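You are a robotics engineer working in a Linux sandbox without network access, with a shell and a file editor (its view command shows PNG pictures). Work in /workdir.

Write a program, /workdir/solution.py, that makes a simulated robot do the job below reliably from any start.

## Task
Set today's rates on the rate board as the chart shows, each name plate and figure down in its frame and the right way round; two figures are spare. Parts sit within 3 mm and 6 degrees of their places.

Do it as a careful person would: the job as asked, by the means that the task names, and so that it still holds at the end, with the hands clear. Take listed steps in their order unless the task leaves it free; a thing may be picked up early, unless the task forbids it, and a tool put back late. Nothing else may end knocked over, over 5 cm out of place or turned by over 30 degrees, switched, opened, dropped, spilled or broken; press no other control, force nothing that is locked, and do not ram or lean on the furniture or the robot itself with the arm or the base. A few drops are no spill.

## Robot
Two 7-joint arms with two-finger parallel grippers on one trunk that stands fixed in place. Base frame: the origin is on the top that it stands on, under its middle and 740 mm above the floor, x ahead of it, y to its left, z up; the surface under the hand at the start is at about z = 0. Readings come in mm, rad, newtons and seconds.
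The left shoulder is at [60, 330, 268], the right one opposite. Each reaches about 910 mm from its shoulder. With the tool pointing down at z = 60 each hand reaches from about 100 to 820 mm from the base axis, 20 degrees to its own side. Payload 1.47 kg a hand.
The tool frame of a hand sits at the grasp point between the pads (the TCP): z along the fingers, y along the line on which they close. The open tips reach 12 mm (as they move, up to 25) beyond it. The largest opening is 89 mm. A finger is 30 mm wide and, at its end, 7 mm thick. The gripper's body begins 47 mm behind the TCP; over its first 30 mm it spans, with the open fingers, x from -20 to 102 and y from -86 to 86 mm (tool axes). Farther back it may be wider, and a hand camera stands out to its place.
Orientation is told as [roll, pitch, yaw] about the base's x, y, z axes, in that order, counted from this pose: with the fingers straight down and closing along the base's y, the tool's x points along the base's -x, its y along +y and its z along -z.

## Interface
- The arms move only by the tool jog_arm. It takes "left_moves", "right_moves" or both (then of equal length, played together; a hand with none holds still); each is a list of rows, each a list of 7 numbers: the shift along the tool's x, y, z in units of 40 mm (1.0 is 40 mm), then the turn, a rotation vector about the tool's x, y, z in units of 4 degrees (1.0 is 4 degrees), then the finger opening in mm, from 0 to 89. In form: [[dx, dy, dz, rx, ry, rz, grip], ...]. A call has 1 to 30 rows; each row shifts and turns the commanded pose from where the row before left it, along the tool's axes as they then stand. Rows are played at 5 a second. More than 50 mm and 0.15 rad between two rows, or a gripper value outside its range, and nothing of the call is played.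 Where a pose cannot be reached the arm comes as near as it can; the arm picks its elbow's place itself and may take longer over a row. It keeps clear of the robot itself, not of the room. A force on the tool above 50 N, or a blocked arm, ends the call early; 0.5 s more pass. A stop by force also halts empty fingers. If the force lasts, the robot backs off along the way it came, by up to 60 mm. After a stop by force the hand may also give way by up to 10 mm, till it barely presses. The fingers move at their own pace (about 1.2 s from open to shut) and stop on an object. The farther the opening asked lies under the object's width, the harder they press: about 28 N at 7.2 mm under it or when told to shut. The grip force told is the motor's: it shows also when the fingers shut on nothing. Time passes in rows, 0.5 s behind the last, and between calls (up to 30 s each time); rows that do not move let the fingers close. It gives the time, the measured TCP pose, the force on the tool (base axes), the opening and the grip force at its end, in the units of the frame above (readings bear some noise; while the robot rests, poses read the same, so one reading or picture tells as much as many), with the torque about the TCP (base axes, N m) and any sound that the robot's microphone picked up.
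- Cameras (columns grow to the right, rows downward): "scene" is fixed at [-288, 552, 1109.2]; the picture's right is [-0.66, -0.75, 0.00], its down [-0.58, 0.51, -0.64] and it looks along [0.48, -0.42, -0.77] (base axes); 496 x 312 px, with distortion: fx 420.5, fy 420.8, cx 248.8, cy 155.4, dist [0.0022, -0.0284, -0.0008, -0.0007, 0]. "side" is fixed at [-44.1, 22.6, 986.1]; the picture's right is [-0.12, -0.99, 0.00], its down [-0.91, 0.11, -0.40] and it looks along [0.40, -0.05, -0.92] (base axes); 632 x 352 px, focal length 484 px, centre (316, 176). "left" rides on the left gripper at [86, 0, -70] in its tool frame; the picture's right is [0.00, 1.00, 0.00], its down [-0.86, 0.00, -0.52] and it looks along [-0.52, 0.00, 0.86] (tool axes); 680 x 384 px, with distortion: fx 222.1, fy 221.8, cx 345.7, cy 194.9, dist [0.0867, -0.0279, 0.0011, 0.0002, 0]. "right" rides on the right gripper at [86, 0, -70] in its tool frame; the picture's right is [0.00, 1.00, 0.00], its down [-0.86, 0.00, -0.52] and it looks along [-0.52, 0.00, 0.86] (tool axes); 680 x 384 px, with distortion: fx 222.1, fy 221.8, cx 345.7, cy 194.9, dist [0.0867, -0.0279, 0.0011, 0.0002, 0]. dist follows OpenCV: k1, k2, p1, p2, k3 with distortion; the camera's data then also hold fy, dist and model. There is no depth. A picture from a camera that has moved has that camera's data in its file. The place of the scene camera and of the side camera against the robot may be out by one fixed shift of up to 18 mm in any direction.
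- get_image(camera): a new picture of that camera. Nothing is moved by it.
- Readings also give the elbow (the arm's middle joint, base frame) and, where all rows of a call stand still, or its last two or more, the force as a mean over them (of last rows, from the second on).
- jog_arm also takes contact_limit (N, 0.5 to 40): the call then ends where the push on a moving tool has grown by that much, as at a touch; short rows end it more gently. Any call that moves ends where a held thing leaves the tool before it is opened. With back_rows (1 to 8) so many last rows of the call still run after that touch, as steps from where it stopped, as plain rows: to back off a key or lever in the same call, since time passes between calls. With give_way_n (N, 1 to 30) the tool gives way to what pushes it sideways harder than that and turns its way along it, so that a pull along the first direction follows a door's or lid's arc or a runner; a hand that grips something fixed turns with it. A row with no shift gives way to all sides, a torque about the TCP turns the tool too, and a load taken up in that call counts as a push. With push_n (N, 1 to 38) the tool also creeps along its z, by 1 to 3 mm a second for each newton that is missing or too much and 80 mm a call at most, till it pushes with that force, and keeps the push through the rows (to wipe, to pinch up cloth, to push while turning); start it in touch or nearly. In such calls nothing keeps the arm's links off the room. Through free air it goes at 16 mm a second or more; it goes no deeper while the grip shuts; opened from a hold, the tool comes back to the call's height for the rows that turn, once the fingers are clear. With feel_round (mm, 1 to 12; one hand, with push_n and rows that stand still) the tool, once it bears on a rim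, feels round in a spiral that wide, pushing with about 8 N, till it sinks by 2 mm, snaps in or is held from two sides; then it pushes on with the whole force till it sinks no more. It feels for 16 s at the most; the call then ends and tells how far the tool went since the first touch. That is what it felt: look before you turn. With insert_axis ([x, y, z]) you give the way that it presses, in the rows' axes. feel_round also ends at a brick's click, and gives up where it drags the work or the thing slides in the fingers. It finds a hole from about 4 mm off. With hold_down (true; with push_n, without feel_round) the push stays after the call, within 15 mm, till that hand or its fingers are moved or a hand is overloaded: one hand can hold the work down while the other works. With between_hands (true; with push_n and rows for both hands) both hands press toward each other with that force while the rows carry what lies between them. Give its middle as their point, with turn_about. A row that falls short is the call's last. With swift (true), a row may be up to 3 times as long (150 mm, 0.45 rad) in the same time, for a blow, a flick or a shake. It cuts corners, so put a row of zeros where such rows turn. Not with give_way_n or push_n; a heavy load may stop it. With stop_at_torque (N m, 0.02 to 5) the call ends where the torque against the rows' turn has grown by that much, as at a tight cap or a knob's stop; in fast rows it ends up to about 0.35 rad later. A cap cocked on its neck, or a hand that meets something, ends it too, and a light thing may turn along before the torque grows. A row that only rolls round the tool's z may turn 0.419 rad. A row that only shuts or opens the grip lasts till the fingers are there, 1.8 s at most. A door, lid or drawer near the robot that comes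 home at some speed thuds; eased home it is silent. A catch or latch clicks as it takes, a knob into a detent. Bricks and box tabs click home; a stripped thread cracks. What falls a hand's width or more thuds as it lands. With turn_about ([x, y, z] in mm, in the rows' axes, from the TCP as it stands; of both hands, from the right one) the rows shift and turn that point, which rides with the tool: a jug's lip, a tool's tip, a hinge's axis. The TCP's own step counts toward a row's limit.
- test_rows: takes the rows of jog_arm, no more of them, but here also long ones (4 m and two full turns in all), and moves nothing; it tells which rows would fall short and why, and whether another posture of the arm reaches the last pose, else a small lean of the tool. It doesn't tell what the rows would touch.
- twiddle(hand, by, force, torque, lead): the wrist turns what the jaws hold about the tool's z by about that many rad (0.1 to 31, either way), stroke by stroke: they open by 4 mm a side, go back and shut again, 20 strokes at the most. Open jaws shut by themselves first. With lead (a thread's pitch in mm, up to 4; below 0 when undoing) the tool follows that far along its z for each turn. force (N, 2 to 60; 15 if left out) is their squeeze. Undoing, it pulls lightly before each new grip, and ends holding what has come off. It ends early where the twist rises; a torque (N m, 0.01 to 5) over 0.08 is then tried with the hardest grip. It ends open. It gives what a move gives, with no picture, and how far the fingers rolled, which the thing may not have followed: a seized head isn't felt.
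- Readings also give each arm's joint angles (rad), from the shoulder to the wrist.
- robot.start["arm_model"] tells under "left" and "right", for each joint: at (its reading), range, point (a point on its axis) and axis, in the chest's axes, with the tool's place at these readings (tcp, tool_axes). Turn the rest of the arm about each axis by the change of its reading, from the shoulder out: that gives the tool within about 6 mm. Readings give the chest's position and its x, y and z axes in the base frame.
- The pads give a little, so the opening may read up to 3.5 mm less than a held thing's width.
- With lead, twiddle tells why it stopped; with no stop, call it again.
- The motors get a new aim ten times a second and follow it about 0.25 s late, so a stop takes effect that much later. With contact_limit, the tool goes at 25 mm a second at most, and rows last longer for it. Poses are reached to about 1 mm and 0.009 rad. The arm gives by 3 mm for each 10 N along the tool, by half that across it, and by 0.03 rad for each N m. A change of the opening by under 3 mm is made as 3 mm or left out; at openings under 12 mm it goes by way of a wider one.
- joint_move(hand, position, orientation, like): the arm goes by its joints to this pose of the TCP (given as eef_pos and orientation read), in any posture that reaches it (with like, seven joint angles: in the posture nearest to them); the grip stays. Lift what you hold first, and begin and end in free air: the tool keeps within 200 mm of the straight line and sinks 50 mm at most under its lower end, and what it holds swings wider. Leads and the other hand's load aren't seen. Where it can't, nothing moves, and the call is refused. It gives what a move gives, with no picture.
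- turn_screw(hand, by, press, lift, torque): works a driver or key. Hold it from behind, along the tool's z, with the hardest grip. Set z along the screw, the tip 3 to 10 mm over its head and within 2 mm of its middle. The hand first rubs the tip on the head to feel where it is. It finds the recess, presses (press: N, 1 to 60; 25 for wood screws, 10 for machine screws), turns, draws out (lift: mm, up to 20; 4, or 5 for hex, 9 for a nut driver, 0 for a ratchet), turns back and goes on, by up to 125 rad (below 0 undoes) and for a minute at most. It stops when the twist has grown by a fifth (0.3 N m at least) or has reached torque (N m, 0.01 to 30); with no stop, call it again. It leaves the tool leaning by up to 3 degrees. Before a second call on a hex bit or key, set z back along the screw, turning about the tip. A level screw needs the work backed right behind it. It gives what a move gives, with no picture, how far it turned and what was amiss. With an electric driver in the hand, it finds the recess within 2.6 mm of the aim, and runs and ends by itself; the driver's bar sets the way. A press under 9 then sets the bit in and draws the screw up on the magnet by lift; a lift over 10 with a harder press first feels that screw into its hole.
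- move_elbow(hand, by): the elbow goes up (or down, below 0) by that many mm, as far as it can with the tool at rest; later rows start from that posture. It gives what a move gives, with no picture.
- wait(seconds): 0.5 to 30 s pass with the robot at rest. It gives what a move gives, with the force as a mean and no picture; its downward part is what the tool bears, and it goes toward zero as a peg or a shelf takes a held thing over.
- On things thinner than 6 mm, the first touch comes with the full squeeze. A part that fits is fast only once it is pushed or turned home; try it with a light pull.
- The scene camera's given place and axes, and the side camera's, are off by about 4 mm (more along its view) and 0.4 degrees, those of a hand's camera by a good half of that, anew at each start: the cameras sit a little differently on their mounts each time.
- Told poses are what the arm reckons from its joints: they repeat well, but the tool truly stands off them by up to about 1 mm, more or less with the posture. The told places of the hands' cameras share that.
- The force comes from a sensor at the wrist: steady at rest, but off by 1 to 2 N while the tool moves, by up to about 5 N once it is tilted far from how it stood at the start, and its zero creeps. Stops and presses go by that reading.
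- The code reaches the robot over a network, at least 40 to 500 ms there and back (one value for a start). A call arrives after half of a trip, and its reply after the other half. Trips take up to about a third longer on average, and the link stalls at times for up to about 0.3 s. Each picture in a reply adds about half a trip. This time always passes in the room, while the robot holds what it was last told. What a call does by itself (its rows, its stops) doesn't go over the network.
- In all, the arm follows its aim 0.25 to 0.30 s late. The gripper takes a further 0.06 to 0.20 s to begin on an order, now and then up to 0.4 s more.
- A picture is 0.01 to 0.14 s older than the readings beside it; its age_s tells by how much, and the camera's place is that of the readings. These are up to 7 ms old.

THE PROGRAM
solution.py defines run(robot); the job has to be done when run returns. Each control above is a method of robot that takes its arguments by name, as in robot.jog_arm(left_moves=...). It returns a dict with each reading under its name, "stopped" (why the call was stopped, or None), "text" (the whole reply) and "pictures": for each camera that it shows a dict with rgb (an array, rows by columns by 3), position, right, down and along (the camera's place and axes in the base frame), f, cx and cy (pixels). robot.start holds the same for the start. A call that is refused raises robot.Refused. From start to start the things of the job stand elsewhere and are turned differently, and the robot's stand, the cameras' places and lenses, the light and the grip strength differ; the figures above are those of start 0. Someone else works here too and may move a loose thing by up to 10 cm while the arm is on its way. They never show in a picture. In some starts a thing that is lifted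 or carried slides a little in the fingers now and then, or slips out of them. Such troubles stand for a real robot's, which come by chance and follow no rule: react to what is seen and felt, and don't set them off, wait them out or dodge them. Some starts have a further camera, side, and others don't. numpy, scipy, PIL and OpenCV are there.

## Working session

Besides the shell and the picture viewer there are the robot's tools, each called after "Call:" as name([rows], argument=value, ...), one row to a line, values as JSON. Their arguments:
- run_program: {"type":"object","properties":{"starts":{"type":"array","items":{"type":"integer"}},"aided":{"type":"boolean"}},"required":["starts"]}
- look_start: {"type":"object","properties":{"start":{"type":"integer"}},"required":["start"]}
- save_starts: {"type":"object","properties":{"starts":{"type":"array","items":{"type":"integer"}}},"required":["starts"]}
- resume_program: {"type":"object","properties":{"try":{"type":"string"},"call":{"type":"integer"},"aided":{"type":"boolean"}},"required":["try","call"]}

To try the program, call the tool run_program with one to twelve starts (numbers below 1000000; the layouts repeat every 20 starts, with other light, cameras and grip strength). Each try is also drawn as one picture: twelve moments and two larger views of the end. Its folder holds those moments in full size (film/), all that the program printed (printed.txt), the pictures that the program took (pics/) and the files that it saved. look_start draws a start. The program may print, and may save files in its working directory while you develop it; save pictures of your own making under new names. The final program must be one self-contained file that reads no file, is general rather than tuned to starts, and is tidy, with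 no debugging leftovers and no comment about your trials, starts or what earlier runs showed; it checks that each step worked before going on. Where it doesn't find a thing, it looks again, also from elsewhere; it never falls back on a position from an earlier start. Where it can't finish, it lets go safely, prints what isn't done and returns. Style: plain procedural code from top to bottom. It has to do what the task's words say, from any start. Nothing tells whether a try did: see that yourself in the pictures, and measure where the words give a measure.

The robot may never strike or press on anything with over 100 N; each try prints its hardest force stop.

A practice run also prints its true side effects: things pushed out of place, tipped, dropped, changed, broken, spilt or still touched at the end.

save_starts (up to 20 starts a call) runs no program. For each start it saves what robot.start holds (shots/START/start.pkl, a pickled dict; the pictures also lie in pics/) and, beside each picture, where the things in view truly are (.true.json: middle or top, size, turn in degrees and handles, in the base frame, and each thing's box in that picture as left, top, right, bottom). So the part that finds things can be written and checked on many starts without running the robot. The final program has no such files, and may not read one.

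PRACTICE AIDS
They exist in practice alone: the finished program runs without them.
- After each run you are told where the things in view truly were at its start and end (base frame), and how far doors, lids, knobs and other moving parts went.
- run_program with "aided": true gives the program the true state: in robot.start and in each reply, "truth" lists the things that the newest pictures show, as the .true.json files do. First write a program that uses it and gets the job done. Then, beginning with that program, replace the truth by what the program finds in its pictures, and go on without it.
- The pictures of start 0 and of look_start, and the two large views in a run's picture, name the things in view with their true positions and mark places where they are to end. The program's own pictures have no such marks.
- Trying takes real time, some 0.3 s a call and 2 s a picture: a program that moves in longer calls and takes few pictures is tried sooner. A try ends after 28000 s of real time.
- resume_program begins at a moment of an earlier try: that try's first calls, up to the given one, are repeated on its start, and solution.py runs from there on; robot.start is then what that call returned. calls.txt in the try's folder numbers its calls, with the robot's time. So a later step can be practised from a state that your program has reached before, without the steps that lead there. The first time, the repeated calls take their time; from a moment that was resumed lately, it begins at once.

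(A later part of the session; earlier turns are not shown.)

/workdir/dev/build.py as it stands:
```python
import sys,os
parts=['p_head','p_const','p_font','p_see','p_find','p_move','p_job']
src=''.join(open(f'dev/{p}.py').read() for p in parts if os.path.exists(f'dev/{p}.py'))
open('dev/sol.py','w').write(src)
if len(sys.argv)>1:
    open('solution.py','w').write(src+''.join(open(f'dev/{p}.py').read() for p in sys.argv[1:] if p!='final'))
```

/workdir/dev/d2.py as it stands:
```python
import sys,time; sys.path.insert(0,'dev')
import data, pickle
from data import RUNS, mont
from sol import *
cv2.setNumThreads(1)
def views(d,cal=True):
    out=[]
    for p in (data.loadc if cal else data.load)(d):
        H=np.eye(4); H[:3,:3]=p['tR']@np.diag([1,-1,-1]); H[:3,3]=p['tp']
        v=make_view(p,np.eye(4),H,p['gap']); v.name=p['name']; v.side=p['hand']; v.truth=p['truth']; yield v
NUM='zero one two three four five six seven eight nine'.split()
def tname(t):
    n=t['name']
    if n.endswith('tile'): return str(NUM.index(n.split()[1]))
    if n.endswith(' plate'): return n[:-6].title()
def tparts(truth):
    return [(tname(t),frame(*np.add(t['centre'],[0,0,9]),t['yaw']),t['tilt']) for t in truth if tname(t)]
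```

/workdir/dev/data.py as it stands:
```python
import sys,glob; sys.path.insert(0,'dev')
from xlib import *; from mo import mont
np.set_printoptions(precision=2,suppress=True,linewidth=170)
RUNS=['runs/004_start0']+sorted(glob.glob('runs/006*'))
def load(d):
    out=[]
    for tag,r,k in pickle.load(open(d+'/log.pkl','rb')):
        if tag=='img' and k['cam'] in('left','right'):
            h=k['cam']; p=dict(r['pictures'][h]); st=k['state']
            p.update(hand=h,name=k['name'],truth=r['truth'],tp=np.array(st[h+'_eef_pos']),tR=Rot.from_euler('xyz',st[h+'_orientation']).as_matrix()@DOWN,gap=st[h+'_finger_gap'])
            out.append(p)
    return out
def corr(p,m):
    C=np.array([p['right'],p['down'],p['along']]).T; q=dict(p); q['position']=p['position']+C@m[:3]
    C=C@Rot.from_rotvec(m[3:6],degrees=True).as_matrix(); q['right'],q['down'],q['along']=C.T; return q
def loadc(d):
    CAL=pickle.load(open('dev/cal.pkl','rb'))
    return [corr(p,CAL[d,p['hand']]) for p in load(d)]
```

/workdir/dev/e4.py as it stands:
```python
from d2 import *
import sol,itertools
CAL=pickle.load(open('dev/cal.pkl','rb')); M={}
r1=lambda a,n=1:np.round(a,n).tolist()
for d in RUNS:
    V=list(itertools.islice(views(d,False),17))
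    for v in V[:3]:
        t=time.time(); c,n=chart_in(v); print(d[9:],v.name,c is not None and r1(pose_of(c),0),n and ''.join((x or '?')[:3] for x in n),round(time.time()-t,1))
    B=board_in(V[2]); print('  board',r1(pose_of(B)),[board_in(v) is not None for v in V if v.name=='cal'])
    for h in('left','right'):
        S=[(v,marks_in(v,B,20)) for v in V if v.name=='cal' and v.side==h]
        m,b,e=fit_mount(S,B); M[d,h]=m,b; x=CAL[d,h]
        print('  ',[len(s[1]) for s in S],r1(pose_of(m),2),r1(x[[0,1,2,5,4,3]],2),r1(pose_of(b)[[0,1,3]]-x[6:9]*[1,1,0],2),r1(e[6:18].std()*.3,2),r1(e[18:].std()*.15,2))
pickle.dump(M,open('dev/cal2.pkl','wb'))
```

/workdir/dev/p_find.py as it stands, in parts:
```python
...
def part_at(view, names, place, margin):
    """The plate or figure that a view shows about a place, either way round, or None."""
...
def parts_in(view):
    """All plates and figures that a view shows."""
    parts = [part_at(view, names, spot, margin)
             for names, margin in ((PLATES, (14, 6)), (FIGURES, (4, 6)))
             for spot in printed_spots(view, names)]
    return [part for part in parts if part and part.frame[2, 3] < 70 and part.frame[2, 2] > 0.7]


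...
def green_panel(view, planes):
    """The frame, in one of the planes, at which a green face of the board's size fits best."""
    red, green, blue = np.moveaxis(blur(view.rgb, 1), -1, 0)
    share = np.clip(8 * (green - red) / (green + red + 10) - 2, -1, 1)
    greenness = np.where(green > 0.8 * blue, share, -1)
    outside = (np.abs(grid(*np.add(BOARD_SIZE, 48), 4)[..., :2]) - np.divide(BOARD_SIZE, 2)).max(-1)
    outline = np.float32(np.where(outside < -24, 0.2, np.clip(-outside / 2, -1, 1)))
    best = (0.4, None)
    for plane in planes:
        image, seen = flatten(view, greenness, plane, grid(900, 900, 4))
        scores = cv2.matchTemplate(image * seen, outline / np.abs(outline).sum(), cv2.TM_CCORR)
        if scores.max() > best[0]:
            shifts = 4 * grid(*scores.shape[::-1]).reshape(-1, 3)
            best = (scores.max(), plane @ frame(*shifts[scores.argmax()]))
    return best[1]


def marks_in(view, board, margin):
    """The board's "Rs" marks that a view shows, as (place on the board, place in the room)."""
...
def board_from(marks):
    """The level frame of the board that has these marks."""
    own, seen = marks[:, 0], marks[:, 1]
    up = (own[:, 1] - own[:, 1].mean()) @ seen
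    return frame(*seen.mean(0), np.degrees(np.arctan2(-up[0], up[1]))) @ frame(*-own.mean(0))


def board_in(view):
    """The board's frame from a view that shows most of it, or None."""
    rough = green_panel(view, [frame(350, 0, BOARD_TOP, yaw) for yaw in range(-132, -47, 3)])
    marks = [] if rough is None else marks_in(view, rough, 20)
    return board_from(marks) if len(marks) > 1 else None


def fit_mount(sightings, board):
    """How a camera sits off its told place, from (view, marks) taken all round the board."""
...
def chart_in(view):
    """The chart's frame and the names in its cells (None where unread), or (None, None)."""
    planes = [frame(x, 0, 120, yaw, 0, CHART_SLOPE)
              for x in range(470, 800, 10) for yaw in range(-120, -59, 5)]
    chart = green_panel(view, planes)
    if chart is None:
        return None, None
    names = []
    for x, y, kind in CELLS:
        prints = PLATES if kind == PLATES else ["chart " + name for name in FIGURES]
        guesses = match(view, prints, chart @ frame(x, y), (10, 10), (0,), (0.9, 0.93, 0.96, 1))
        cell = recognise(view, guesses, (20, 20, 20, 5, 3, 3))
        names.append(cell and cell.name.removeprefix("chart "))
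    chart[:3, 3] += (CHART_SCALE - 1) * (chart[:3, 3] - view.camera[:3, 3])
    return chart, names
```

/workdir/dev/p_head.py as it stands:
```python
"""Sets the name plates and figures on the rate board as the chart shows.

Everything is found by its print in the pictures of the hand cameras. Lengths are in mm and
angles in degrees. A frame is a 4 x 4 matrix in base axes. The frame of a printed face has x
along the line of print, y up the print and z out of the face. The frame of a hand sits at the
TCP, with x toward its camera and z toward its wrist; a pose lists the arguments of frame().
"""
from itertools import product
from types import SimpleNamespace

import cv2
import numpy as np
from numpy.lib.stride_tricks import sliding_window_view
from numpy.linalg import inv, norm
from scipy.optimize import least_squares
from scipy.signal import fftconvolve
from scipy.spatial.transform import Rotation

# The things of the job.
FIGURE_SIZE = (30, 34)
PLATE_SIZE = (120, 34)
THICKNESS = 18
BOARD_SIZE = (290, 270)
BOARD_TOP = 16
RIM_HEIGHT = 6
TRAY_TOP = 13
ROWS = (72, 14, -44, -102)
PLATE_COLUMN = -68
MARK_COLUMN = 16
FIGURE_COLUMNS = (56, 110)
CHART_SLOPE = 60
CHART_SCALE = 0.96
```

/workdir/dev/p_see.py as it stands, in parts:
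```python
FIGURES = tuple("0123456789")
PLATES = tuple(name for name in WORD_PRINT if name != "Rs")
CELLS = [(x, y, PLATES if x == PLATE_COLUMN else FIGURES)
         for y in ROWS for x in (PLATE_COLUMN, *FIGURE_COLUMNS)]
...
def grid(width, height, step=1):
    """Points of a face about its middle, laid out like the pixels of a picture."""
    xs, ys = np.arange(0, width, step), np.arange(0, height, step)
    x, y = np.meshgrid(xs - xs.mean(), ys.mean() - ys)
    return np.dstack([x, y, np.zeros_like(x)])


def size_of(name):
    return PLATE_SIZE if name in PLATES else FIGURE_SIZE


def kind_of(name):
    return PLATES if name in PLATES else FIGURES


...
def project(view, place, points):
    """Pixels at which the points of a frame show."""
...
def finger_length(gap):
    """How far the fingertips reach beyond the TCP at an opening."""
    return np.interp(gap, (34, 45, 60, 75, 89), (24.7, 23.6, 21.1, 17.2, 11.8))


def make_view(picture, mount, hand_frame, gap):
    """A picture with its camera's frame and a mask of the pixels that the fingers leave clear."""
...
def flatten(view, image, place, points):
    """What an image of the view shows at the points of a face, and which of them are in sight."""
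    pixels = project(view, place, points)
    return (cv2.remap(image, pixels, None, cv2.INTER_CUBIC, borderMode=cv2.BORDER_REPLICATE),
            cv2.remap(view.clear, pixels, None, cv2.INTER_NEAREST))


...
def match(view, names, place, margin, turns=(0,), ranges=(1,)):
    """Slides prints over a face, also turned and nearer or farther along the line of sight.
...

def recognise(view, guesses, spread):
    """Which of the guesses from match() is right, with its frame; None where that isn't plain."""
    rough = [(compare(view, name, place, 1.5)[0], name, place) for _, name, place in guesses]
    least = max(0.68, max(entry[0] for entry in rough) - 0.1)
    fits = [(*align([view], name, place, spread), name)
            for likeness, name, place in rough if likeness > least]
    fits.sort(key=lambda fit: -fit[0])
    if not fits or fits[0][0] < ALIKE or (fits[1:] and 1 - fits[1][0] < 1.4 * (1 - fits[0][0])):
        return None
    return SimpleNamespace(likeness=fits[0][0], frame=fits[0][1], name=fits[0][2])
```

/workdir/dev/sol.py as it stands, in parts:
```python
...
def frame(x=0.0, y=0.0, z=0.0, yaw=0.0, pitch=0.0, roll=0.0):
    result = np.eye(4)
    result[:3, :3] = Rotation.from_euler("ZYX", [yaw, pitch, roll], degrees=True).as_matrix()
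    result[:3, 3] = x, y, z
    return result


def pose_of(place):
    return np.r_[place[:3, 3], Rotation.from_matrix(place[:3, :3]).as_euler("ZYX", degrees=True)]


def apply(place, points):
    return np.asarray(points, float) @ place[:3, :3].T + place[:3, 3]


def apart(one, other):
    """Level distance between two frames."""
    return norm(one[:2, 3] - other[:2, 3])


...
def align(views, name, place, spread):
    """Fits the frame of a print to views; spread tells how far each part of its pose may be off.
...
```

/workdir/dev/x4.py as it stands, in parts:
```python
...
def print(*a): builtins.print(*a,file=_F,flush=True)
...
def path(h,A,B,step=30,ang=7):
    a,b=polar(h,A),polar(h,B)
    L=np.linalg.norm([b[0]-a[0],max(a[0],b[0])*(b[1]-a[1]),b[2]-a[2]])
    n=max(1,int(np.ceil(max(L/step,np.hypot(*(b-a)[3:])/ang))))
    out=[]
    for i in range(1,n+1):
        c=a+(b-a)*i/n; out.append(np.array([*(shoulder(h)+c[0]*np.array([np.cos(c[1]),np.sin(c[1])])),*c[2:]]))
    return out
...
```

```bash
cd /workdir && sed -i 's|share = np.clip(8 \* (green - red) / (green + red + 10) - 2, -1, 1)|share = np.clip(15 * (green - red) / (green + red + 10) - 1.2, -1, 1)|' dev/p_find.py && python3 dev/build.py && python3 dev/e4.py
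```

```text
start0 chart [601.0, 33.0, 120.0, -90.0, -0.0, 60.0] Roa16Rat27Alo24Gat35 2.5
start0 chart2 [682.0, -29.0, 17.0, -90.0, -0.0, 60.0] ???????????? 1.8
start0 board [653.0, 56.0, 14.0, -90.0, -0.0, 60.0] ?????2??3??? 1.4
  board [332.9, 31.0, 16.0, -89.9, 0.0, 0.0] [True, False, True, True, True, True, True, True]
   [4, 4, 4, 4] [-1.28, -0.98, -2.55, 0.02, 0.02, -0.1] [-1.53, -0.7, -2.18, -0.19, 0.1, 0.03] [-0.09, -0.16, -89.92] 0.07 0.03
   [4, 4, 4, 4] [-0.25, 0.36, 1.54, 0.03, 0.05, -0.13] [-0.14, 0.02, 1.79, -0.09, 0.02, -0.17] [-0.09, -0.11, -90.05] 0.1 0.04
start1 chart [603.0, 79.0, 123.0, -90.0, -0.0, 60.0] Roa16Rat27Alo24Gat35 2.0
start1 chart2 [674.0, 15.0, 20.0, -90.0, -0.0, 60.0] ???????????? 1.5
start1 board False None 1.2
  board [332.8, 77.0, 16.0, -90.0, 0.0, 0.0] [True, False, False, True, True, False, True, True]
   [4, 4, 4, 4] [1.25, -2.15, 4.05, 0.04, 0.13, -0.2] [-0.55, -1.86, 4.72, -1.22, 0.78, -0.01] [-0.05, -0.37, -89.9] 0.09 0.04
   [4, 4, 4, 4] [-1.8, 1.05, -0.82, 0.18, 0.27, -0.31] [-0.71, 1.04, -0.41, 0.66, -0.09, -0.25] [-0.11, -0.19, -90.11] 0.07 0.05
start10 chart [603.0, 79.0, 123.0, -90.0, -0.0, 60.0] Roa16Rat27Alo24Gat35 1.6
start10 chart2 [682.0, 19.0, 17.0, -90.0, -0.0, 60.0] ??7????????? 2.1
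start10 board [695.0, 41.0, 4.0, -90.0, -0.0, 60.0] ??7??4?????? 2.1
  board [333.9, 78.3, 16.0, -90.0, 0.0, 0.0] [True, False, True, True, True, True, True, True]
   [4, 4, 4, 4] [0.03, -0.23, -0.87, 0.07, 0.12, 0.01] [0.06, 0.38, -0.63, 0.08, 0.1, 0.23] [-0.13, -0.14, -90.0] 0.06 0.05
   [4, 4, 4, 4] [0.29, -0.86, -0.52, 0.04, 0.08, -0.2] [0.37, -0.38, -0.38, 0.06, 0.03, -0.03] [-0.04, -0.13, -89.99] 0.21 0.1
start13 chart [601.0, 79.0, 120.0, -90.0, -0.0, 60.0] Roa16Rat27Alo24Gat35 2.2
start13 chart2 [680.0, 19.0, 14.0, -90.0, -0.0, 60.0] ???????????? 2.1
start13 board False None 1.8
  board [331.2, 78.4, 16.0, -90.0, 0.0, 0.0] [True, False, False, True, True, True, True, True]
   [4, 4, 4, 4] [0.63, 2.0, -4.24, 0.03, 0.09, -0.03] [0.26, 2.16, -3.92, -0.18, 0.21, 0.07] [-0.1, -0.27, -89.99] 0.13 0.04
   [4, 4, 4, 4] [0.84, 0.78, -1.8, 0.06, 0.12, -0.05] [0.64, 1.66, -1.38, -0.12, 0.18, 0.28] [-0.1, -0.22, -90.13] 0.09 0.07
start16 chart [601.0, 83.0, 120.0, -90.0, -0.0, 60.0] Roa16Rat27Alo24Gat35 2.4
start16 chart2 [674.0, 26.0, 20.0, -90.0, -0.0, 60.0] ??7??4?????? 2.0
start16 board False None 1.7
  board [336.9, 79.9, 16.0, -89.6, 0.0, 0.0] [True, False, False, True, True, False, True, True]
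   [4, 4, 4, 4] [-0.64, -1.9, 1.42, -0.05, -0.1, -0.35] [-0.25, -1.76, 1.72, 0.12, -0.24, -0.25] [-0.08, -0.15, -89.55] 0.12 0.04
   [4, 4, 4, 4] [1.79, 2.14, 1.93, 0.04, 0.14, -0.0] [-0.58, 2.68, 2.22, -1.27, 0.95, 0.19] [-0.1, -0.31, -89.42] 0.12 0.05
start4 chart [548.0, 129.0, 127.0, -90.0, -0.0, 60.0] Roa16Rat27Alo24Gat35 2.5
start4 chart2 [626.0, 70.0, 24.0, -90.0, -0.0, 60.0] ??7????????? 2.1
start4 board [668.0, 102.0, -10.0, -90.0, -0.0, 60.0] ??7????????? 2.3
  board [284.5, 129.1, 16.0, -89.8, 0.0, 0.0] [True, True, True, True, False, False, False, True]
   [4, 4, 4, 4] [0.06, -0.48, 2.25, 0.07, 0.14, 0.15] [-0.62, 0.0, 2.44, -0.43, 0.38, 0.32] [-0.13, -0.24, -89.86] 0.07 0.05
   [4, 4, 4, 4] [0.26, 0.88, 2.76, 0.14, 0.21, -0.13] [0.29, 1.99, 3.2, 0.24, 0.17, 0.24] [-0.11, -0.18, -89.95] 0.06 0.05
start7 chart [603.0, 79.0, 123.0, -90.0, -0.0, 60.0] Roa16Rat27Alo24Gat35 2.8
start7 chart2 [676.0, 22.0, 24.0, -90.0, -0.0, 60.0] ??7????????? 2.3
start7 board False None 1.7
  board [335.9, 79.3, 16.0, -90.3, 0.0, 0.0] [True, False, True, True, False, False, False, False]
   [4, 4, 4, 4] [-0.95, -3.42, 2.69, -0.04, -0.05, -0.05] [-3.11, -2.75, 2.85, -1.26, 0.66, 0.21] [-0.12, -0.16, -90.22] 0.1 0.05
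   [4, 4, 4, 4] [2.83, 0.57, 0.95, -0.02, 0.05, -0.13] [1.49, 1.41, 1.29, -0.76, 0.5, 0.17] [-0.11, -0.18, -90.09] 0.08 0.08
```

```bash
cd /workdir && python3 - <<'E'
import sys; sys.path.insert(0,'dev')
from d2 import *
M=pickle.load(open('dev/cal2.pkl','rb'))
for d in RUNS:
  N={};B={}
  for v in views(d,False):
    b=v.camera[:3,3]-apply(v.hand,(86,0,70)); B.setdefault(v.side,[]).append(b)
    if not v.name.startswith(('hover','lift')): continue
    v.camera=v.camera@M[d,v.side][0]
    for n,F,tilt in tparts(v.truth):
        if apart(F,v.hand)<10 and F[2,3]>50:
            sc,G=align([v],n,F,(5,5,5,5,5,5)); p=pose_of(inv(v.hand)@G); q=pose_of(inv(frame(*b)@v.hand)@G)
            N.setdefault(v.side,[]).append([p[1],q[1],(p[3]+45)%90-45])
  print(d[9:],[(np.mean(B[h],0).round(1).tolist(),np.std(B[h],0).max().round(2).item(),np.median(N[h],0).round(2).tolist(),pose_of(M[d,h][1])[:2].round(1).tolist()) for h in N])
L=pickle.load(open(RUNS[1]+'/log.pkl','rb')); print(L[0][1]['arm_model']['left']['point'][0],L[0][1]['arm_model']['left']['range'],L[0][1].keys())
t=0;o=[]
for tag,r,k in L:
    if 'clock' in r:
        if tag=='jm': o.append(round(r['clock']-t,1))
        t=r['clock']
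print(o,t)
E
```

```text
start0 [([-0.5, 0.7, 0.7], 0.34, [-0.54, -0.21, 0.11], [332.2, 29.9]), ([0.1, -1.1, 0.1], 0.28, [-0.11, 0.01, -0.14], [332.6, 29.0])]
start1 [([0.5, -0.4, 0.8], 0.36, [0.51, -0.06, 0.18], [333.2, 78.9]), ([0.1, 0.7, 0.0], 0.38, [-0.16, 0.03, -0.15], [332.3, 81.7])]
start10 [([0.4, -0.3, 0.8], 0.28, [0.73, 0.1, 0.07], [333.7, 79.3]), ([-0.1, 0.5, 0.1], 0.26, [-0.19, -0.17, 0.2], [332.7, 80.5])]
start13 [([0.2, -0.5, 0.7], 0.42, [0.23, -0.07, 0.01], [332.9, 79.3]), ([0.3, 0.4, 0.1], 0.38, [-0.63, -0.12, -0.25], [333.5, 80.7])]
start16 [([0.1, 0.9, 0.8], 0.3, [-0.02, -0.23, -0.14], [337.9, 78.7]), ([-0.6, -0.8, 0.0], 0.35, [0.25, -0.23, -0.01], [336.5, 77.3])]
start4 [([0.8, -0.1, 0.8], 0.27, [0.73, -0.14, 0.13], [284.1, 129.9]), ([-0.6, 0.6, 0.0], 0.32, [-0.01, -0.44, 0.19], [281.2, 130.9])]
start7 [([0.2, -0.6, 0.9], 0.32, [0.39, 0.07, -0.33], [333.6, 78.6]), ([0.3, 0.7, -0.1], 0.39, [-0.52, -0.16, -0.35], [334.1, 81.1])]
[60.0, 330.0, 0.0] [[-3.05433, 3.05433], [-2.02458, 2.05949], [-3.05433, 3.05433], [-0.05236, 3.15905], [-3.05433, 3.05433], [-1.65806, 3.10669], [-3.05433, 3.05433]] dict_keys(['stopped', 'text', 'clock', 'left_eef_pos', 'left_orientation', 'left_contact_force', 'left_torque', 'left_finger_gap', 'left_grip_force', 'left_joint angles', 'left_elbow', 'right_eef_pos', 'right_orientation', 'right_contact_force', 'right_torque', 'right_finger_gap', 'right_grip_force', 'right_joint angles', 'right_elbow', 'chest position', 'chest axes', 'truth', 'pictures', 'arm_model'])
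[3.3, 1.5, 2.7, 3.4, 2.0, 3.1, 2.6, 2.0, 2.5, 2.5, 1.7, 2.4, 1.9, 2.6, 2.7, 2.9, 2.6] 380.5
```

```bash
cd /workdir && cat > dev/p_const.py <<'E'
# The robot and its way of working.
CAMERA_PLACE = (86, 0, 70)
PARK = (380, 400, 330)
LOOK_HEIGHT = 130  # of the TCP
CARRY_HEIGHT = 66  # of a carried part's face
PART_LEVEL = 26  # about where the faces of lying parts are
GRIP_DEPTH = 10
SQUEEZE = 9
TOUCH = 4  # N
ALIKE = 0.8  # least correlation at which a print counts as seen

# The lettering, one character to the mm.
SHADES = " .:-=+*#%@"
E
cat > dev/p_move.py <<'E'
# ---------------------------------------------------------------- the hands

def make_hand(robot, name, side):
    shoulder = np.add(robot.start["arm_model"][name]["point"][0], robot.start["chest position"])
    hand = SimpleNamespace(robot=robot, name=name, side=side, shoulder=frame(*shoulder[:2]),
                           park=frame(*np.multiply(PARK, (1, side, 1))), mount=frame(),
                           offset=np.zeros(3), grip=89)
    note(hand, robot.start)
    return hand


def note(hand, reply):
    """Takes a reply's readings over and tells why its call was stopped, if it was."""
    roll, pitch, yaw = np.degrees(reply[hand.name + "_orientation"])
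    position = reply[hand.name + "_eef_pos"] + hand.offset
    hand.frame = frame(*position, yaw, pitch, roll) @ frame(yaw=180)
    hand.gap = reply[hand.name + "_finger_gap"]
    return reply["stopped"]


def look(hand):
    """Takes a picture, and brings the hand's told place in line with that of its camera."""
    picture = hand.robot.get_image(camera=hand.name)["pictures"][hand.name]
    change = picture["position"] - apply(hand.frame, CAMERA_PLACE)
    hand.offset, hand.frame = hand.offset + change, frame(*change) @ hand.frame
    return make_view(picture, hand.mount, hand.frame, hand.gap)


def polar(hand, place):
    """Radius and bearing about the shoulder, height, turn off the bearing, pitch and roll."""
    x, y, z, yaw, pitch, roll = pose_of(inv(hand.shoulder) @ place)
    bearing = np.degrees(np.arctan2(y, x))
    return np.array([np.hypot(x, y), bearing, z, (yaw - bearing + 180) % 360 - 180, pitch, roll])


def from_polar(hand, radius, bearing, z, *angles):
    return hand.shoulder @ frame(yaw=bearing) @ frame(radius, 0, z, *angles)


def way(hand, stations, step, turn):
    """Frames through the stations, round the shoulder and within the wrist's range."""
    frames = [stations[0]]
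    for station in stations[1:]:
        start, end = polar(hand, frames[-1]), polar(hand, station)
        out, round_, up, spin, pitch, roll = end - start
        length = norm([out, max(start[0], end[0]) * np.radians(round_), up])
        count = int(max(length / step, norm([round_ + spin, pitch, roll]) / turn)) + 1
        frames += [from_polar(hand, *each) for each in np.linspace(start, end, count + 1)[1:]]
    return frames


def rows_along(hand, frames, grip):
    rows = []
    for before, after in zip(frames, frames[1:]):
        change = inv(before) @ after
        turn = Rotation.from_matrix(change[:3, :3]).as_rotvec(degrees=True)
        rows.append(np.r_[change[:3, 3] / (40, -40, -40), turn / (4, -4, -4), grip].tolist())
    return {hand.name + "_moves": rows}


def move(hand, goal, step=25, **limits):
    """Moves the hand to a frame and tells why it was stopped, if it was."""
    frames = way(hand, [hand.frame, goal], step, 7)
    for first in range(0, len(frames) - 1, 30):
        rows = rows_along(hand, frames[first:first + 31], hand.grip)
        stopped = note(hand, hand.robot.jog_arm(**rows, **limits))
        if stopped:
            return stopped
    return None


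def set_grip(hand, opening):
    hand.grip = opening
    move(hand, hand.frame)


def rise(hand):
    """Goes straight up into free air."""
    for _ in range(3):
        if hand.frame[2, 3] < LOOK_HEIGHT - 10:
            radius, bearing, z, *angles = polar(hand, hand.frame)
            if radius < 220 and z < 70:
                move(hand, from_polar(hand, radius, bearing, 75, *angles))
            move(hand, from_polar(hand, max(radius, 220), bearing, LOOK_HEIGHT, *angles))


def swing(hand, goal):
    """Goes through free air to a frame, in a posture with the elbow up."""
    rise(hand)
    bearing, turn = hand.side * np.radians(polar(hand, goal)[[1, 3]])
    pose = pose_of(goal @ frame(yaw=180))
    try:
        note(hand, hand.robot.joint_move(hand=hand.name, position=pose[:3].tolist(),
                                         orientation=np.radians(pose[:2:-1]).tolist(),
                                         like=[-float(bearing), -0.4, 0, 2.6, 0, 0.9, float(turn)]))
    except hand.robot.Refused:
        move(hand, goal)


def park_others(job, working):
    for hand in job.hands:
        if hand is not working and norm(hand.frame - hand.park) > 5:
            swing(hand, hand.park)


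def look_from(job, hand, place):
    park_others(job, hand)
    swing(hand, place)
    if hand.grip < 89:
        set_grip(hand, 89)
    return look(hand)


def in_reach(hand, stations):
    try:
        reply = hand.robot.test_rows(**rows_along(hand, way(hand, stations, 120, 40), hand.grip))
    except hand.robot.Refused:
        return False
    return "fall short" not in reply["text"]


E
cat > dev/p_job.py <<'E'
# ---------------------------------------------------------------- looking round

def find_board(job, hand):
    """Looks for the board from above; gives the view that showed it, or None."""
    for x, y, heading in ((300, 60, 180), (340, 20, 90), (320, -60, 170), (320, 170, 150),
                          (400, 60, 180), (300, 60, 0)):
        view = look_from(job, hand, frame(x, y, 250, -hand.side * heading))
        board = board_in(view)
        if board is not None:
            job.board = board
            return view
    return None


def calibrate(job, hand):
    """Measures how a hand's camera sits on its mount, by the board's marks seen from all round."""
    for attempt in range(3):
        sightings = []
        for x, y, heading in ((-50, -10, 180), (60, 0, 150), (-60, 30, 90), (70, 0, 0),
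                              (-30, -30, -60)):
            place = frame(hand.side * x, y, LOOK_HEIGHT - BOARD_TOP + 20 * attempt,
                          90 - hand.side * heading)
            view = look_from(job, hand, job.board @ place)
            sightings.append((view, marks_in(view, job.board, 20)))
        if sum(len(marks) > 1 for _, marks in sightings) > 3:
            mount, board, errors = fit_mount(sightings, job.board)
            if errors.std() < 1.5:
                hand.mount, job.board = hand.mount @ mount, board
                return True
        find_board(job, hand)
    return False


def read_chart(job, hand):
    """Reads the chart till two views agree on every cell, and notes what goes where."""
    readings = []
    for x, y, z, pitch in ((20, 40, 300, 25), (-10, 80, 320, 35), (0, 20, 280, 30),
                           (-70, 50, 310, 30), (70, 50, 310, 30), (0, 110, 330, 30),
                           (0, 0, 350, 30)):
        chart, names = chart_in(look_from(job, hand, job.board @ frame(x, y, z, -90, pitch)))
        if chart is None:
            continue
        job.chart = chart
        readings.append(names)
        for (x, y, kind), votes in zip(CELLS, zip(*readings)):
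            rival, name = sorted(kind, key=votes.count)[-2:]
            if votes.count(name) > votes.count(rival) + 1:
                job.cells.append(SimpleNamespace(name=name, place=frame(x, y, THICKNESS),
                                                 filled=False))
        if len(job.cells) == len(CELLS):
            return True
        job.cells.clear()
    return False


def remember(job, view):
    """Notes the loose parts that a view shows."""
    for part in parts_in(view):
        if not any(cell.filled and apart(job.board @ cell.place, part.frame) < 15
                   and cell.name == part.name for cell in job.cells):
            job.loose = [old for old in job.loose
                         if apart(old.frame, part.frame) > (25 if old.name == part.name else 12)]
            job.loose.append(part)


def search(job, name):
    """Gives a loose part of that name; looks round for it, from more and more sides, if need be."""
    hands = job.hands if name in PLATES else job.hands[::-1]
    for hand, pair in product(hands, (((300, 280, 90), (300, 280, -90)),
                                      ((300, 150, 90), (300, 290, 0)),
                                      ((300, 0, 170), (330, 0, 45)),
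                                      ((400, 330, 45), (300, 380, 140)),
                                      ((260, 150, 170), (380, 150, -45)))):
        if any(part.name == name for part in job.loose):
            break
        for x, y, heading in pair:
            place = frame(x, job.board[1, 3] + hand.side * y, 200, -hand.side * heading)
            remember(job, look_from(job, hand, place))
    return max((part for part in job.loose if part.name == name),
               key=lambda part: part.likeness, default=None)


def settle(part, views):
    """Fits a part's frame to the views that show it; a tilt too small to tell counts as none."""
    likeness, place = align(views, part.name, part.frame, (10, 10, 10, 20, 15, 15))
    pose = pose_of(place)
    pose[4:] *= np.abs(np.radians(pose[4:]) * size_of(part.name)) > 2
    if likeness > ALIKE - 0.05:
        part.frame = frame(*pose)
    return likeness > ALIKE - 0.05


def shows(view, part):
    """Whether a view shows the part about where it is thought to be; if so, follows it there."""
    found = part_at(view, kind_of(part.name), part.frame, (11, 11))
    if found is None or found.name != part.name:
        return False
    part.frame = found.frame
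    return True


def examine(job, hand, part):
    """Measures a part from two sides and gives those views; else notes what lies about there."""
    radius, bearing = polar(hand, part.frame)[:2]
    present = polar(hand, hand.frame)[3] if apart(hand.frame, part.frame) < 60 else -hand.side * 55
    places = [from_polar(hand, np.clip(radius, 240, 700), bearing, LOOK_HEIGHT, turn)
              for turn in sorted(range(-150, 151, 60), key=lambda turn: abs(turn - present))]
    showing, others = [], []
    for place in places:
        if clearance(apply(place, BODY), obstacles(job, part)) < 10:
            continue
        view = look_from(job, hand, place)
        (showing if shows(view, part) else others).append(view)
        if len(showing) > 1 and settle(part, showing[-2:]):
            return showing[-2:]
        if len(others) > 2 + len(showing):
            break
    job.loose = [other for other in job.loose if other is not part]
    for view in others:
        remember(job, view)
    return None


def follow_board(job, views):
    """Corrects the board's frame by its marks; tells whether they were there."""
    marks = np.concatenate([marks_in(view, job.board, 10) for view in views])
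    if len(set(marks[:, 0, 1])) < 2:
        return False
    job.board = board_from(marks)
    return True


# ---------------------------------------------------------------- choosing a grasp

BODY = np.array(list(product((-20, 20, 60, 102), (-86, -43, 0, 43, 86), (47, 110))))


def obstacles(job, moving):
    """What stands about, each as the frame and size of its top face."""
    parts = [(part.frame, part.name) for part in job.loose if part is not moving]
    parts += [(job.board @ cell.place, cell.name) for cell in job.cells if cell.filled]
    return [(frame(), (3000, 3000)), (job.board, BOARD_SIZE), (job.chart, CHART_SIZE),
            *((place, size_of(name)) for place, name in parts)]


def clearance(points, things):
    """The least distance from the points to the things, below 0 where one is inside or under."""
    distances = []
    for place, size in things:
        own = apply(inv(place), points).reshape(-1, 3)
        distances.append(np.c_[np.abs(own[:, :2]) - np.divide(size, 2), own[:, 2]].max(1).min())
    return min(distances)


def fingertips(span, opening):
    """Points of the ground that the fingertips cover as they shut, in the hand's frame."""
    across = np.linspace(span / 2 + 2, opening / 2 + 7, 4)
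    return np.array(list(product(range(-15, 16, 5), np.r_[across, -across], [-finger_length(span)])))


def share_of_steel(views, points):
    """The share of the points that lie on a tray's grey edge in all the views."""
    level = (points * (1, 1, 0) + (0, 0, TRAY_TOP - 3))[None]
    steel = True
    for view in views:
        colour = flatten(view, view.rgb, frame(), level)[0]
        steel &= np.ptp(colour, axis=-1) < 0.25 * colour.max(-1)
    return steel.mean()


def carried(place, name):
    """Where a part's face is when it is lifted straight up from a frame, clear of the rest."""
    sag = np.abs(place[2, :2]) @ size_of(name) / 2
    return frame(z=max(CARRY_HEIGHT + sag - place[2, 3], 25)) @ place


def choose_grasp(job, hand, part, target, views):
    """The best hold (the hand's frame in the part's) and opening within reach, or None."""
    things, size = obstacles(job, part), size_of(part.name)
    if clearance(apply(target @ frame(z=-8), grid(*size, 4)), things) < 0:
        return None
    sides, shifts = ((0, 180), (0, 20, -20, 38, -38)) if part.name in PLATES else ((0, 90, 180, 270), (0,))
    options = []
    for side, shift, pitch, slack in product(sides, shifts, (0, 15, 25), (14, 6)):
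        span = size[0] if side % 180 else size[1]
        hold = frame(shift, 0, pitch / 8 - GRIP_DEPTH, side, pitch) @ frame(z=finger_length(span))
        ends = part.frame @ hold, target @ hold
        tips = apply(ends[0], fingertips(span, span + slack))
        room = min(clearance(tips, things), clearance(apply(ends[1], fingertips(span, span + 8)), things))
        to_marks = apply(inv(ends[1]) @ job.board, (MARK_COLUMN, apply(inv(job.board), target[:3, 3])[1], 0))
        cost = (0.3 * pitch + 0.15 * abs(shift) - 0.2 * slack + 3 * max(0, 3 - room)
                - to_marks[0] / norm(to_marks[:2]) + 8 * part.failed.count((side, shift)))
        if part.frame[2, 3] < THICKNESS + 2:
            cost += 30 * share_of_steel(views, tips)
        if all(abs(polar(hand, end)[3]) < 168 and clearance(apply(end, BODY), things) > 3
               for end in ends):
            options.append(SimpleNamespace(cost=cost, hold=hold, span=span, opening=span + slack,
                                           kind=(side, shift)))
    stations = [carried(part.frame, part.name), part.frame, carried(part.frame, part.name),
                carried(target, part.name), target]
    for grasp in sorted(options, key=lambda option: option.cost):
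        if in_reach(hand, [hand.frame] + [station @ grasp.hold for station in stations]):
            return grasp
    return None


# ---------------------------------------------------------------- taking and setting a part

def holding(hand, grasp):
    return abs(hand.gap - grasp.span) < 4.5


def let_go(hand, grasp):
    set_grip(hand, max(grasp.span, hand.gap) + 8)
    rise(hand)


def seen_in_hand(view, name, held):
    """The frame of a held part in the hand's, as a view shows it, or None."""
    guess = match(view, [name], view.hand @ held, (10, 10))[0][2]
    likeness, place = align([view], name, guess, (4, 4, 4, 1, 4, 4))
    return inv(view.hand) @ place if likeness > ALIKE - 0.1 else None


def take(hand, part, grasp, views):
    """Shuts the fingers on a part and notes how it sits in them; tells whether it is held."""
    hand.grip = grasp.opening
    move(hand, carried(part.frame, part.name) @ grasp.hold)
    move(hand, part.frame @ frame(z=28) @ grasp.hold, 8, contact_limit=TOUCH + 2)
    view = look(hand)
    if not (shows(view, part) and settle(part, [*views, view])) and not part.doubted:
        part.doubted = True
        return False
    move(hand, part.frame @ frame(z=GRIP_DEPTH + 8) @ grasp.hold, 8, contact_limit=TOUCH + 2)
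    if move(hand, part.frame @ grasp.hold, 3, contact_limit=TOUCH):
        move(hand, frame(z=2) @ hand.frame)
    grasp.held = inv(grasp.hold)
    grasp.held[[0, 2], 3] = (inv(hand.frame) @ part.frame)[[0, 2], 3]
    if norm((grasp.hold @ grasp.held)[:3, 3]) < 5:
        set_grip(hand, grasp.span - SQUEEZE)
        if holding(hand, grasp):
            seen = seen_in_hand(look(hand), part.name, grasp.held)
            grasp.seen = grasp.held if seen is None else seen
            return True
        let_go(hand, grasp)
    part.failed.append(grasp.kind)
    return False


def follow_slide(view, name, grasp):
    """Corrects how a part sits in the hand where it has moved in the picture since it was taken."""
    seen = seen_in_hand(view, name, grasp.seen)
    if seen is not None:
        ends = np.outer((-1, 0, 1), (size_of(name)[0] / 2 - 10, 0, 0))
        before, now = (project(view, view.hand @ held, ends) for held in (grasp.seen, seen))
        if norm(now - before, axis=1).max() > 1.2:
            grasp.held, grasp.seen = seen @ inv(grasp.seen) @ grasp.held, seen


def lower(hand, grasp, place):
    """Lowers the held part onto a place till it touches; tells how far above it that was."""
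    goal = place @ inv(grasp.held)
    if not move(hand, frame(z=RIM_HEIGHT + 5) @ goal, 5, contact_limit=TOUCH):
        if apart(hand.frame, goal) > 0.3:
            move(hand, frame(z=RIM_HEIGHT + 4) @ goal)
        move(hand, frame(z=goal[2, 3] - 4 - hand.frame[2, 3]) @ hand.frame, 2, contact_limit=TOUCH)
    height = hand.frame[2, 3] - goal[2, 3]
    move(hand, frame(z=1) @ hand.frame)
    return height


def set_in(job, hand, part, grasp, cell):
    """Carries the held part to its cell and lets it go there, or else back where it lay."""
    move(hand, carried(part.frame, part.name) @ grasp.hold, 15)
    height = np.inf
    for nudge in (0, -1.5, 1.5):
        if holding(hand, grasp):
            move(hand, carried(job.board @ cell.place, part.name) @ inv(grasp.held))
        if not holding(hand, grasp):
            break
        view = look(hand)
        follow_slide(view, part.name, grasp)
        if not follow_board(job, [view]):
            move(hand, frame(z=90) @ hand.frame)
            if not follow_board(job, [look(hand)]):
                height = np.inf
                break
            move(hand, view.hand)
        height = lower(hand, grasp, frame(*nudge * hand.frame[:2, 0]) @ job.board @ cell.place)
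        if height < RIM_HEIGHT - 2.5:
            break
    if holding(hand, grasp) and height > RIM_HEIGHT + 4:
        move(hand, frame(z=25) @ hand.frame)
        move(hand, carried(part.frame, part.name) @ inv(grasp.held))
        lower(hand, grasp, part.frame)
    part.frame = hand.frame @ grasp.held
    part.frame[2, 3] = min(part.frame[2, 3], BOARD_TOP + THICKNESS)
    let_go(hand, grasp)


def sits_in(job, cell, part):
    x, y, z, yaw, pitch, roll = pose_of(inv(job.board @ cell.place) @ part.frame)
    return np.hypot(x, y) < 2.6 and abs(z) < 1.7 and max(abs(yaw), abs(pitch), abs(roll)) < 5


def check(job, hand, cell, part):
    """Looks closely whether the part is down in its cell, and notes it as set or as loose."""
    views = examine(job, hand, part)
    if views and not follow_board(job, views):
        find_board(job, hand)
    cell.filled = bool(views) and sits_in(job, cell, part)
    job.loose = [other for other in job.loose if other is not part]
    if views and not cell.filled:
        job.loose.append(part)


def hands_for(job, *places):
    """The hands, the one nearest to the places first."""
    return sorted(job.hands, key=lambda hand: sum(apart(hand.shoulder, each) for each in places))


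def fill(job, cell):
    """One attempt at a cell; tells whether it is worth another at once, should it have failed."""
    part = search(job, cell.name)
    if part is None:
        return False
    for hand in hands_for(job, part.frame, job.board @ cell.place):
        views = examine(job, hand, part)
        if views is None:
            return True
        if apart(part.frame, job.board @ cell.place) < 10 and follow_board(job, views) \
                and sits_in(job, cell, part):
            check(job, hand, cell, part)
            return True
        for other in job.loose:
            if other is not part and apart(other.frame, part.frame) < sum(size_of(other.name)) + 20:
                showing = [view for view in views if shows(view, other)]
                if len(showing) > 1:
                    settle(other, showing)
        grasp = choose_grasp(job, hand, part, job.board @ cell.place, views)
        if grasp is None:
            continue
        if take(hand, part, grasp, views):
            set_in(job, hand, part, grasp, cell)
            check(job, hand, cell, part)
        return True
    return False


def inspect(job):
    """Looks the whole board over; tells whether every part is still in its place."""
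    view = find_board(job, job.hands[1])
    if view is None:
        return False
    doubtful = []
    for cell in job.cells:
        place = job.board @ cell.place
        likeness, seen = align([view], cell.name, place, (5, 5, 0.001, 5, 0.001, 0.001))
        if cell.filled and (likeness < ALIKE or apart(seen, place) > 2.6):
            doubtful.append(cell)
    for cell in doubtful:
        part = make_part(cell.name, job.board @ cell.place)
        check(job, hands_for(job, part.frame)[0], cell, part)
    return all(cell.filled for cell in job.cells)


# ---------------------------------------------------------------- the job

def set_rates(job):
    """Does the job; gives what is left undone, or None."""
    if find_board(job, job.hands[0]) is None:
        return "nothing is set: the rate board was not found"
    if not read_chart(job, job.hands[0]):
        return "nothing is set: the chart could not be read"
    if not all(calibrate(job, hand) for hand in job.hands):
        return "nothing is set: the hand cameras could not be measured against the board"
    for _ in range(4):
        for cell in sorted(job.cells, key=lambda cell: cell.name in FIGURES):
            for _ in range(7):
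                if cell.filled or not fill(job, cell):
                    break
        if inspect(job):
            return None
        job.loose = []
    missing = [cell.name for cell in job.cells if not cell.filled]
    return "not set: " + ", ".join(missing) if missing else "the last look found no board"


def run(robot):
    job = SimpleNamespace(hands=[make_hand(robot, "left", 1), make_hand(robot, "right", -1)],
                          board=None, chart=None, cells=[], loose=[])
    undone = set_rates(job)
    park_others(job, None)
    print("Not done; " + undone if undone else "The rates are set as the chart shows.")
E
python3 - <<'E'
s=open('/workdir/dev/p_see.py').read()
s=s.replace('''    return SimpleNamespace(likeness=fits[0][0], frame=fits[0][1], name=fits[0][2])''','''    likeness, place, name = fits[0]
    return make_part(name, place, likeness)''')
s=s.replace('''def recognise(''','''def make_part(name, place, likeness=1.0):
    return SimpleNamespace(name=name, frame=place, likeness=likeness, doubted=False, failed=[])


def recognise(''')
open('/workdir/dev/p_see.py','w').write(s)
s=open('/workdir/dev/p_find.py').read()
s=s.replace('''    return chart, names
''','''    return (chart, names) if names.count(None) < len(names) / 2 else (None, None)
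''')
open('/workdir/dev/p_find.py','w').write(s)
s=open('/workdir/dev/p_head.py').read()
s=s.replace("CHART_SLOPE = 60","CHART_SIZE = (420, 340)\nCHART_SLOPE = 60")
open('/workdir/dev/p_head.py','w').write(s)
E
cat > dev/p_log.py <<'E'


# ======== dev logging (not part of the final file)
import pickle as _pk, time as _time, traceback as _tb
_F=open('out.txt','w'); _V=[]; _S={'truth':[],'clock':0,'n':0}; _run=run
def _p(*a): print('%6.1f #%d'%(_S['clock'],_S['n']),*a,file=_F,flush=True)
def _f(F): return None if F is None else ' '.join('%.1f'%x for x in pose_of(F))
_NUM='zero one two three four five six seven eight nine'.split()
def _true(name,F):
    n='figure %s tile'%_NUM[int(name)] if name in FIGURES else name.lower()+' plate'
    T=[t for t in _S['truth'] if t['name']==n]
    if not T: return ''
    t=min(T,key=lambda t:norm(t['centre']-F[:3,3])); return 'TRUE %s %s t%s'%(' '.join('%d'%x for x in np.add(t['centre'],[0,0,9])),t['yaw'],t['tilt'])
class _R:
    def __init__(s,r): s.r=r; s.start=r.start; s.Refused=r.Refused
    def __getattr__(s,n):
        def call(**k):
            _S['n']+=1
            try: r=getattr(s.r,n)(**k)
            except s.Refused as e: _p('  REFUSED',n,str(e)[:200]); raise
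            _S['clock']=r.get('clock',_S['clock'])
            if n=='get_image': _S['truth']=r.get('truth',[])
            if r['stopped'] and 'as much as was asked' not in r['stopped']: _p('  STOP',n,r['stopped'][:150])
            if n=='test_rows' and 'fall short' in r['text']: _p('  short',r['text'][:100].replace('\n',' '))
            for key in r:
                if 'sound' in key and r[key]: _p('  SOUND',r[key])
            return r
        return call
def _wrap(name,show):
    fn=globals()[name]
    def w(*a,**k):
        r=fn(*a,**k); s=show(r,*a)
        if s is not None: _p(name,*s)
        return r
    globals()[name]=w
def _keep(v,hand):
    _V.append(dict(lens={k:x for k,x in v.lens.items() if k!='rgb'},png=cv2.imencode('.jpg',v.lens['rgb'][:,:,::-1],[1,97,cv2.IMWRITE_JPEG_SAMPLING_FACTOR,cv2.IMWRITE_JPEG_SAMPLING_FACTOR_444])[1],mount=hand.mount,hand=v.hand,gap=hand.gap,side=hand.name,truth=_S['truth'])); v.i=len(_V)-1
_wrap('look',_keep)
_wrap('board_in',lambda r,v:('v%d'%v.i,_f(r)))
_wrap('chart_in',lambda r,v:('v%d'%v.i,_f(r[0]),r[1] and ''.join((x or '?')[:3] for x in r[1])))
_wrap('fit_mount',lambda r,s,b:([len(m) for _,m in s],_f(r[0]),'|',_f(r[1]),'err %.2f'%r[2].std()))
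_wrap('parts_in',lambda r,v:('v%d'%v.i,*['%s(%d,%d,%d,%d)'%(p.name[:3],*pose_of(p.frame)[:4]) for p in r]))
_wrap('examine',lambda r,j,h,p:(h.name,p.name,r and ['v%d'%v.i for v in r],'last v%d'%(len(_V)-1),_f(p.frame),_true(p.name,p.frame)))
_wrap('choose_grasp',lambda r,*a:(r and (r.kind,round(pose_of(r.hold)[4]),r.opening,round(float(r.cost),1)),))
_wrap('take',lambda r,h,p,g,v:(r,'v%d'%(len(_V)-1),_f(p.frame),'gap',h.gap,'held',_f(getattr(g,'held',None)),'seen',_f(getattr(g,'seen',None)),'doubted'*p.doubted,_true(p.name,p.frame)))
_wrap('follow_slide',lambda r,v,n,g:('v%d'%v.i,'held',_f(g.held),'|',_f(v.hand@g.held),_true(n,v.hand)))
_wrap('follow_board',lambda r,j,v:None if r else ('FAILED',[x.i for x in v]))
_wrap('lower',lambda r,h,g,p:('h %.1f'%r,_f(p)))
_wrap('sits_in',lambda r,j,c,p:(r,_f(inv(j.board@c.place)@p.frame)))
_wrap('inspect',lambda r,j:(r,))
def run(robot):
    t=_time.time()
    try: _run(_R(robot))
    except Exception: _p(_tb.format_exc()); raise
    finally:
        _p('END real %.0f cpu %.0f views %d'%(_time.time()-t,_time.process_time(),len(_V))); _pk.dump(_V,open('views.pkl','wb'))
E
python3 dev/build.py p_log; python3 -c "
import ast;ast.parse(open('solution.py').read())"; wc solution.py; df -h /workdir | tail -1
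```

```text
 1125  6561 54624 solution.py
/dev/vda        252G  2.3G   79G   3% /
```

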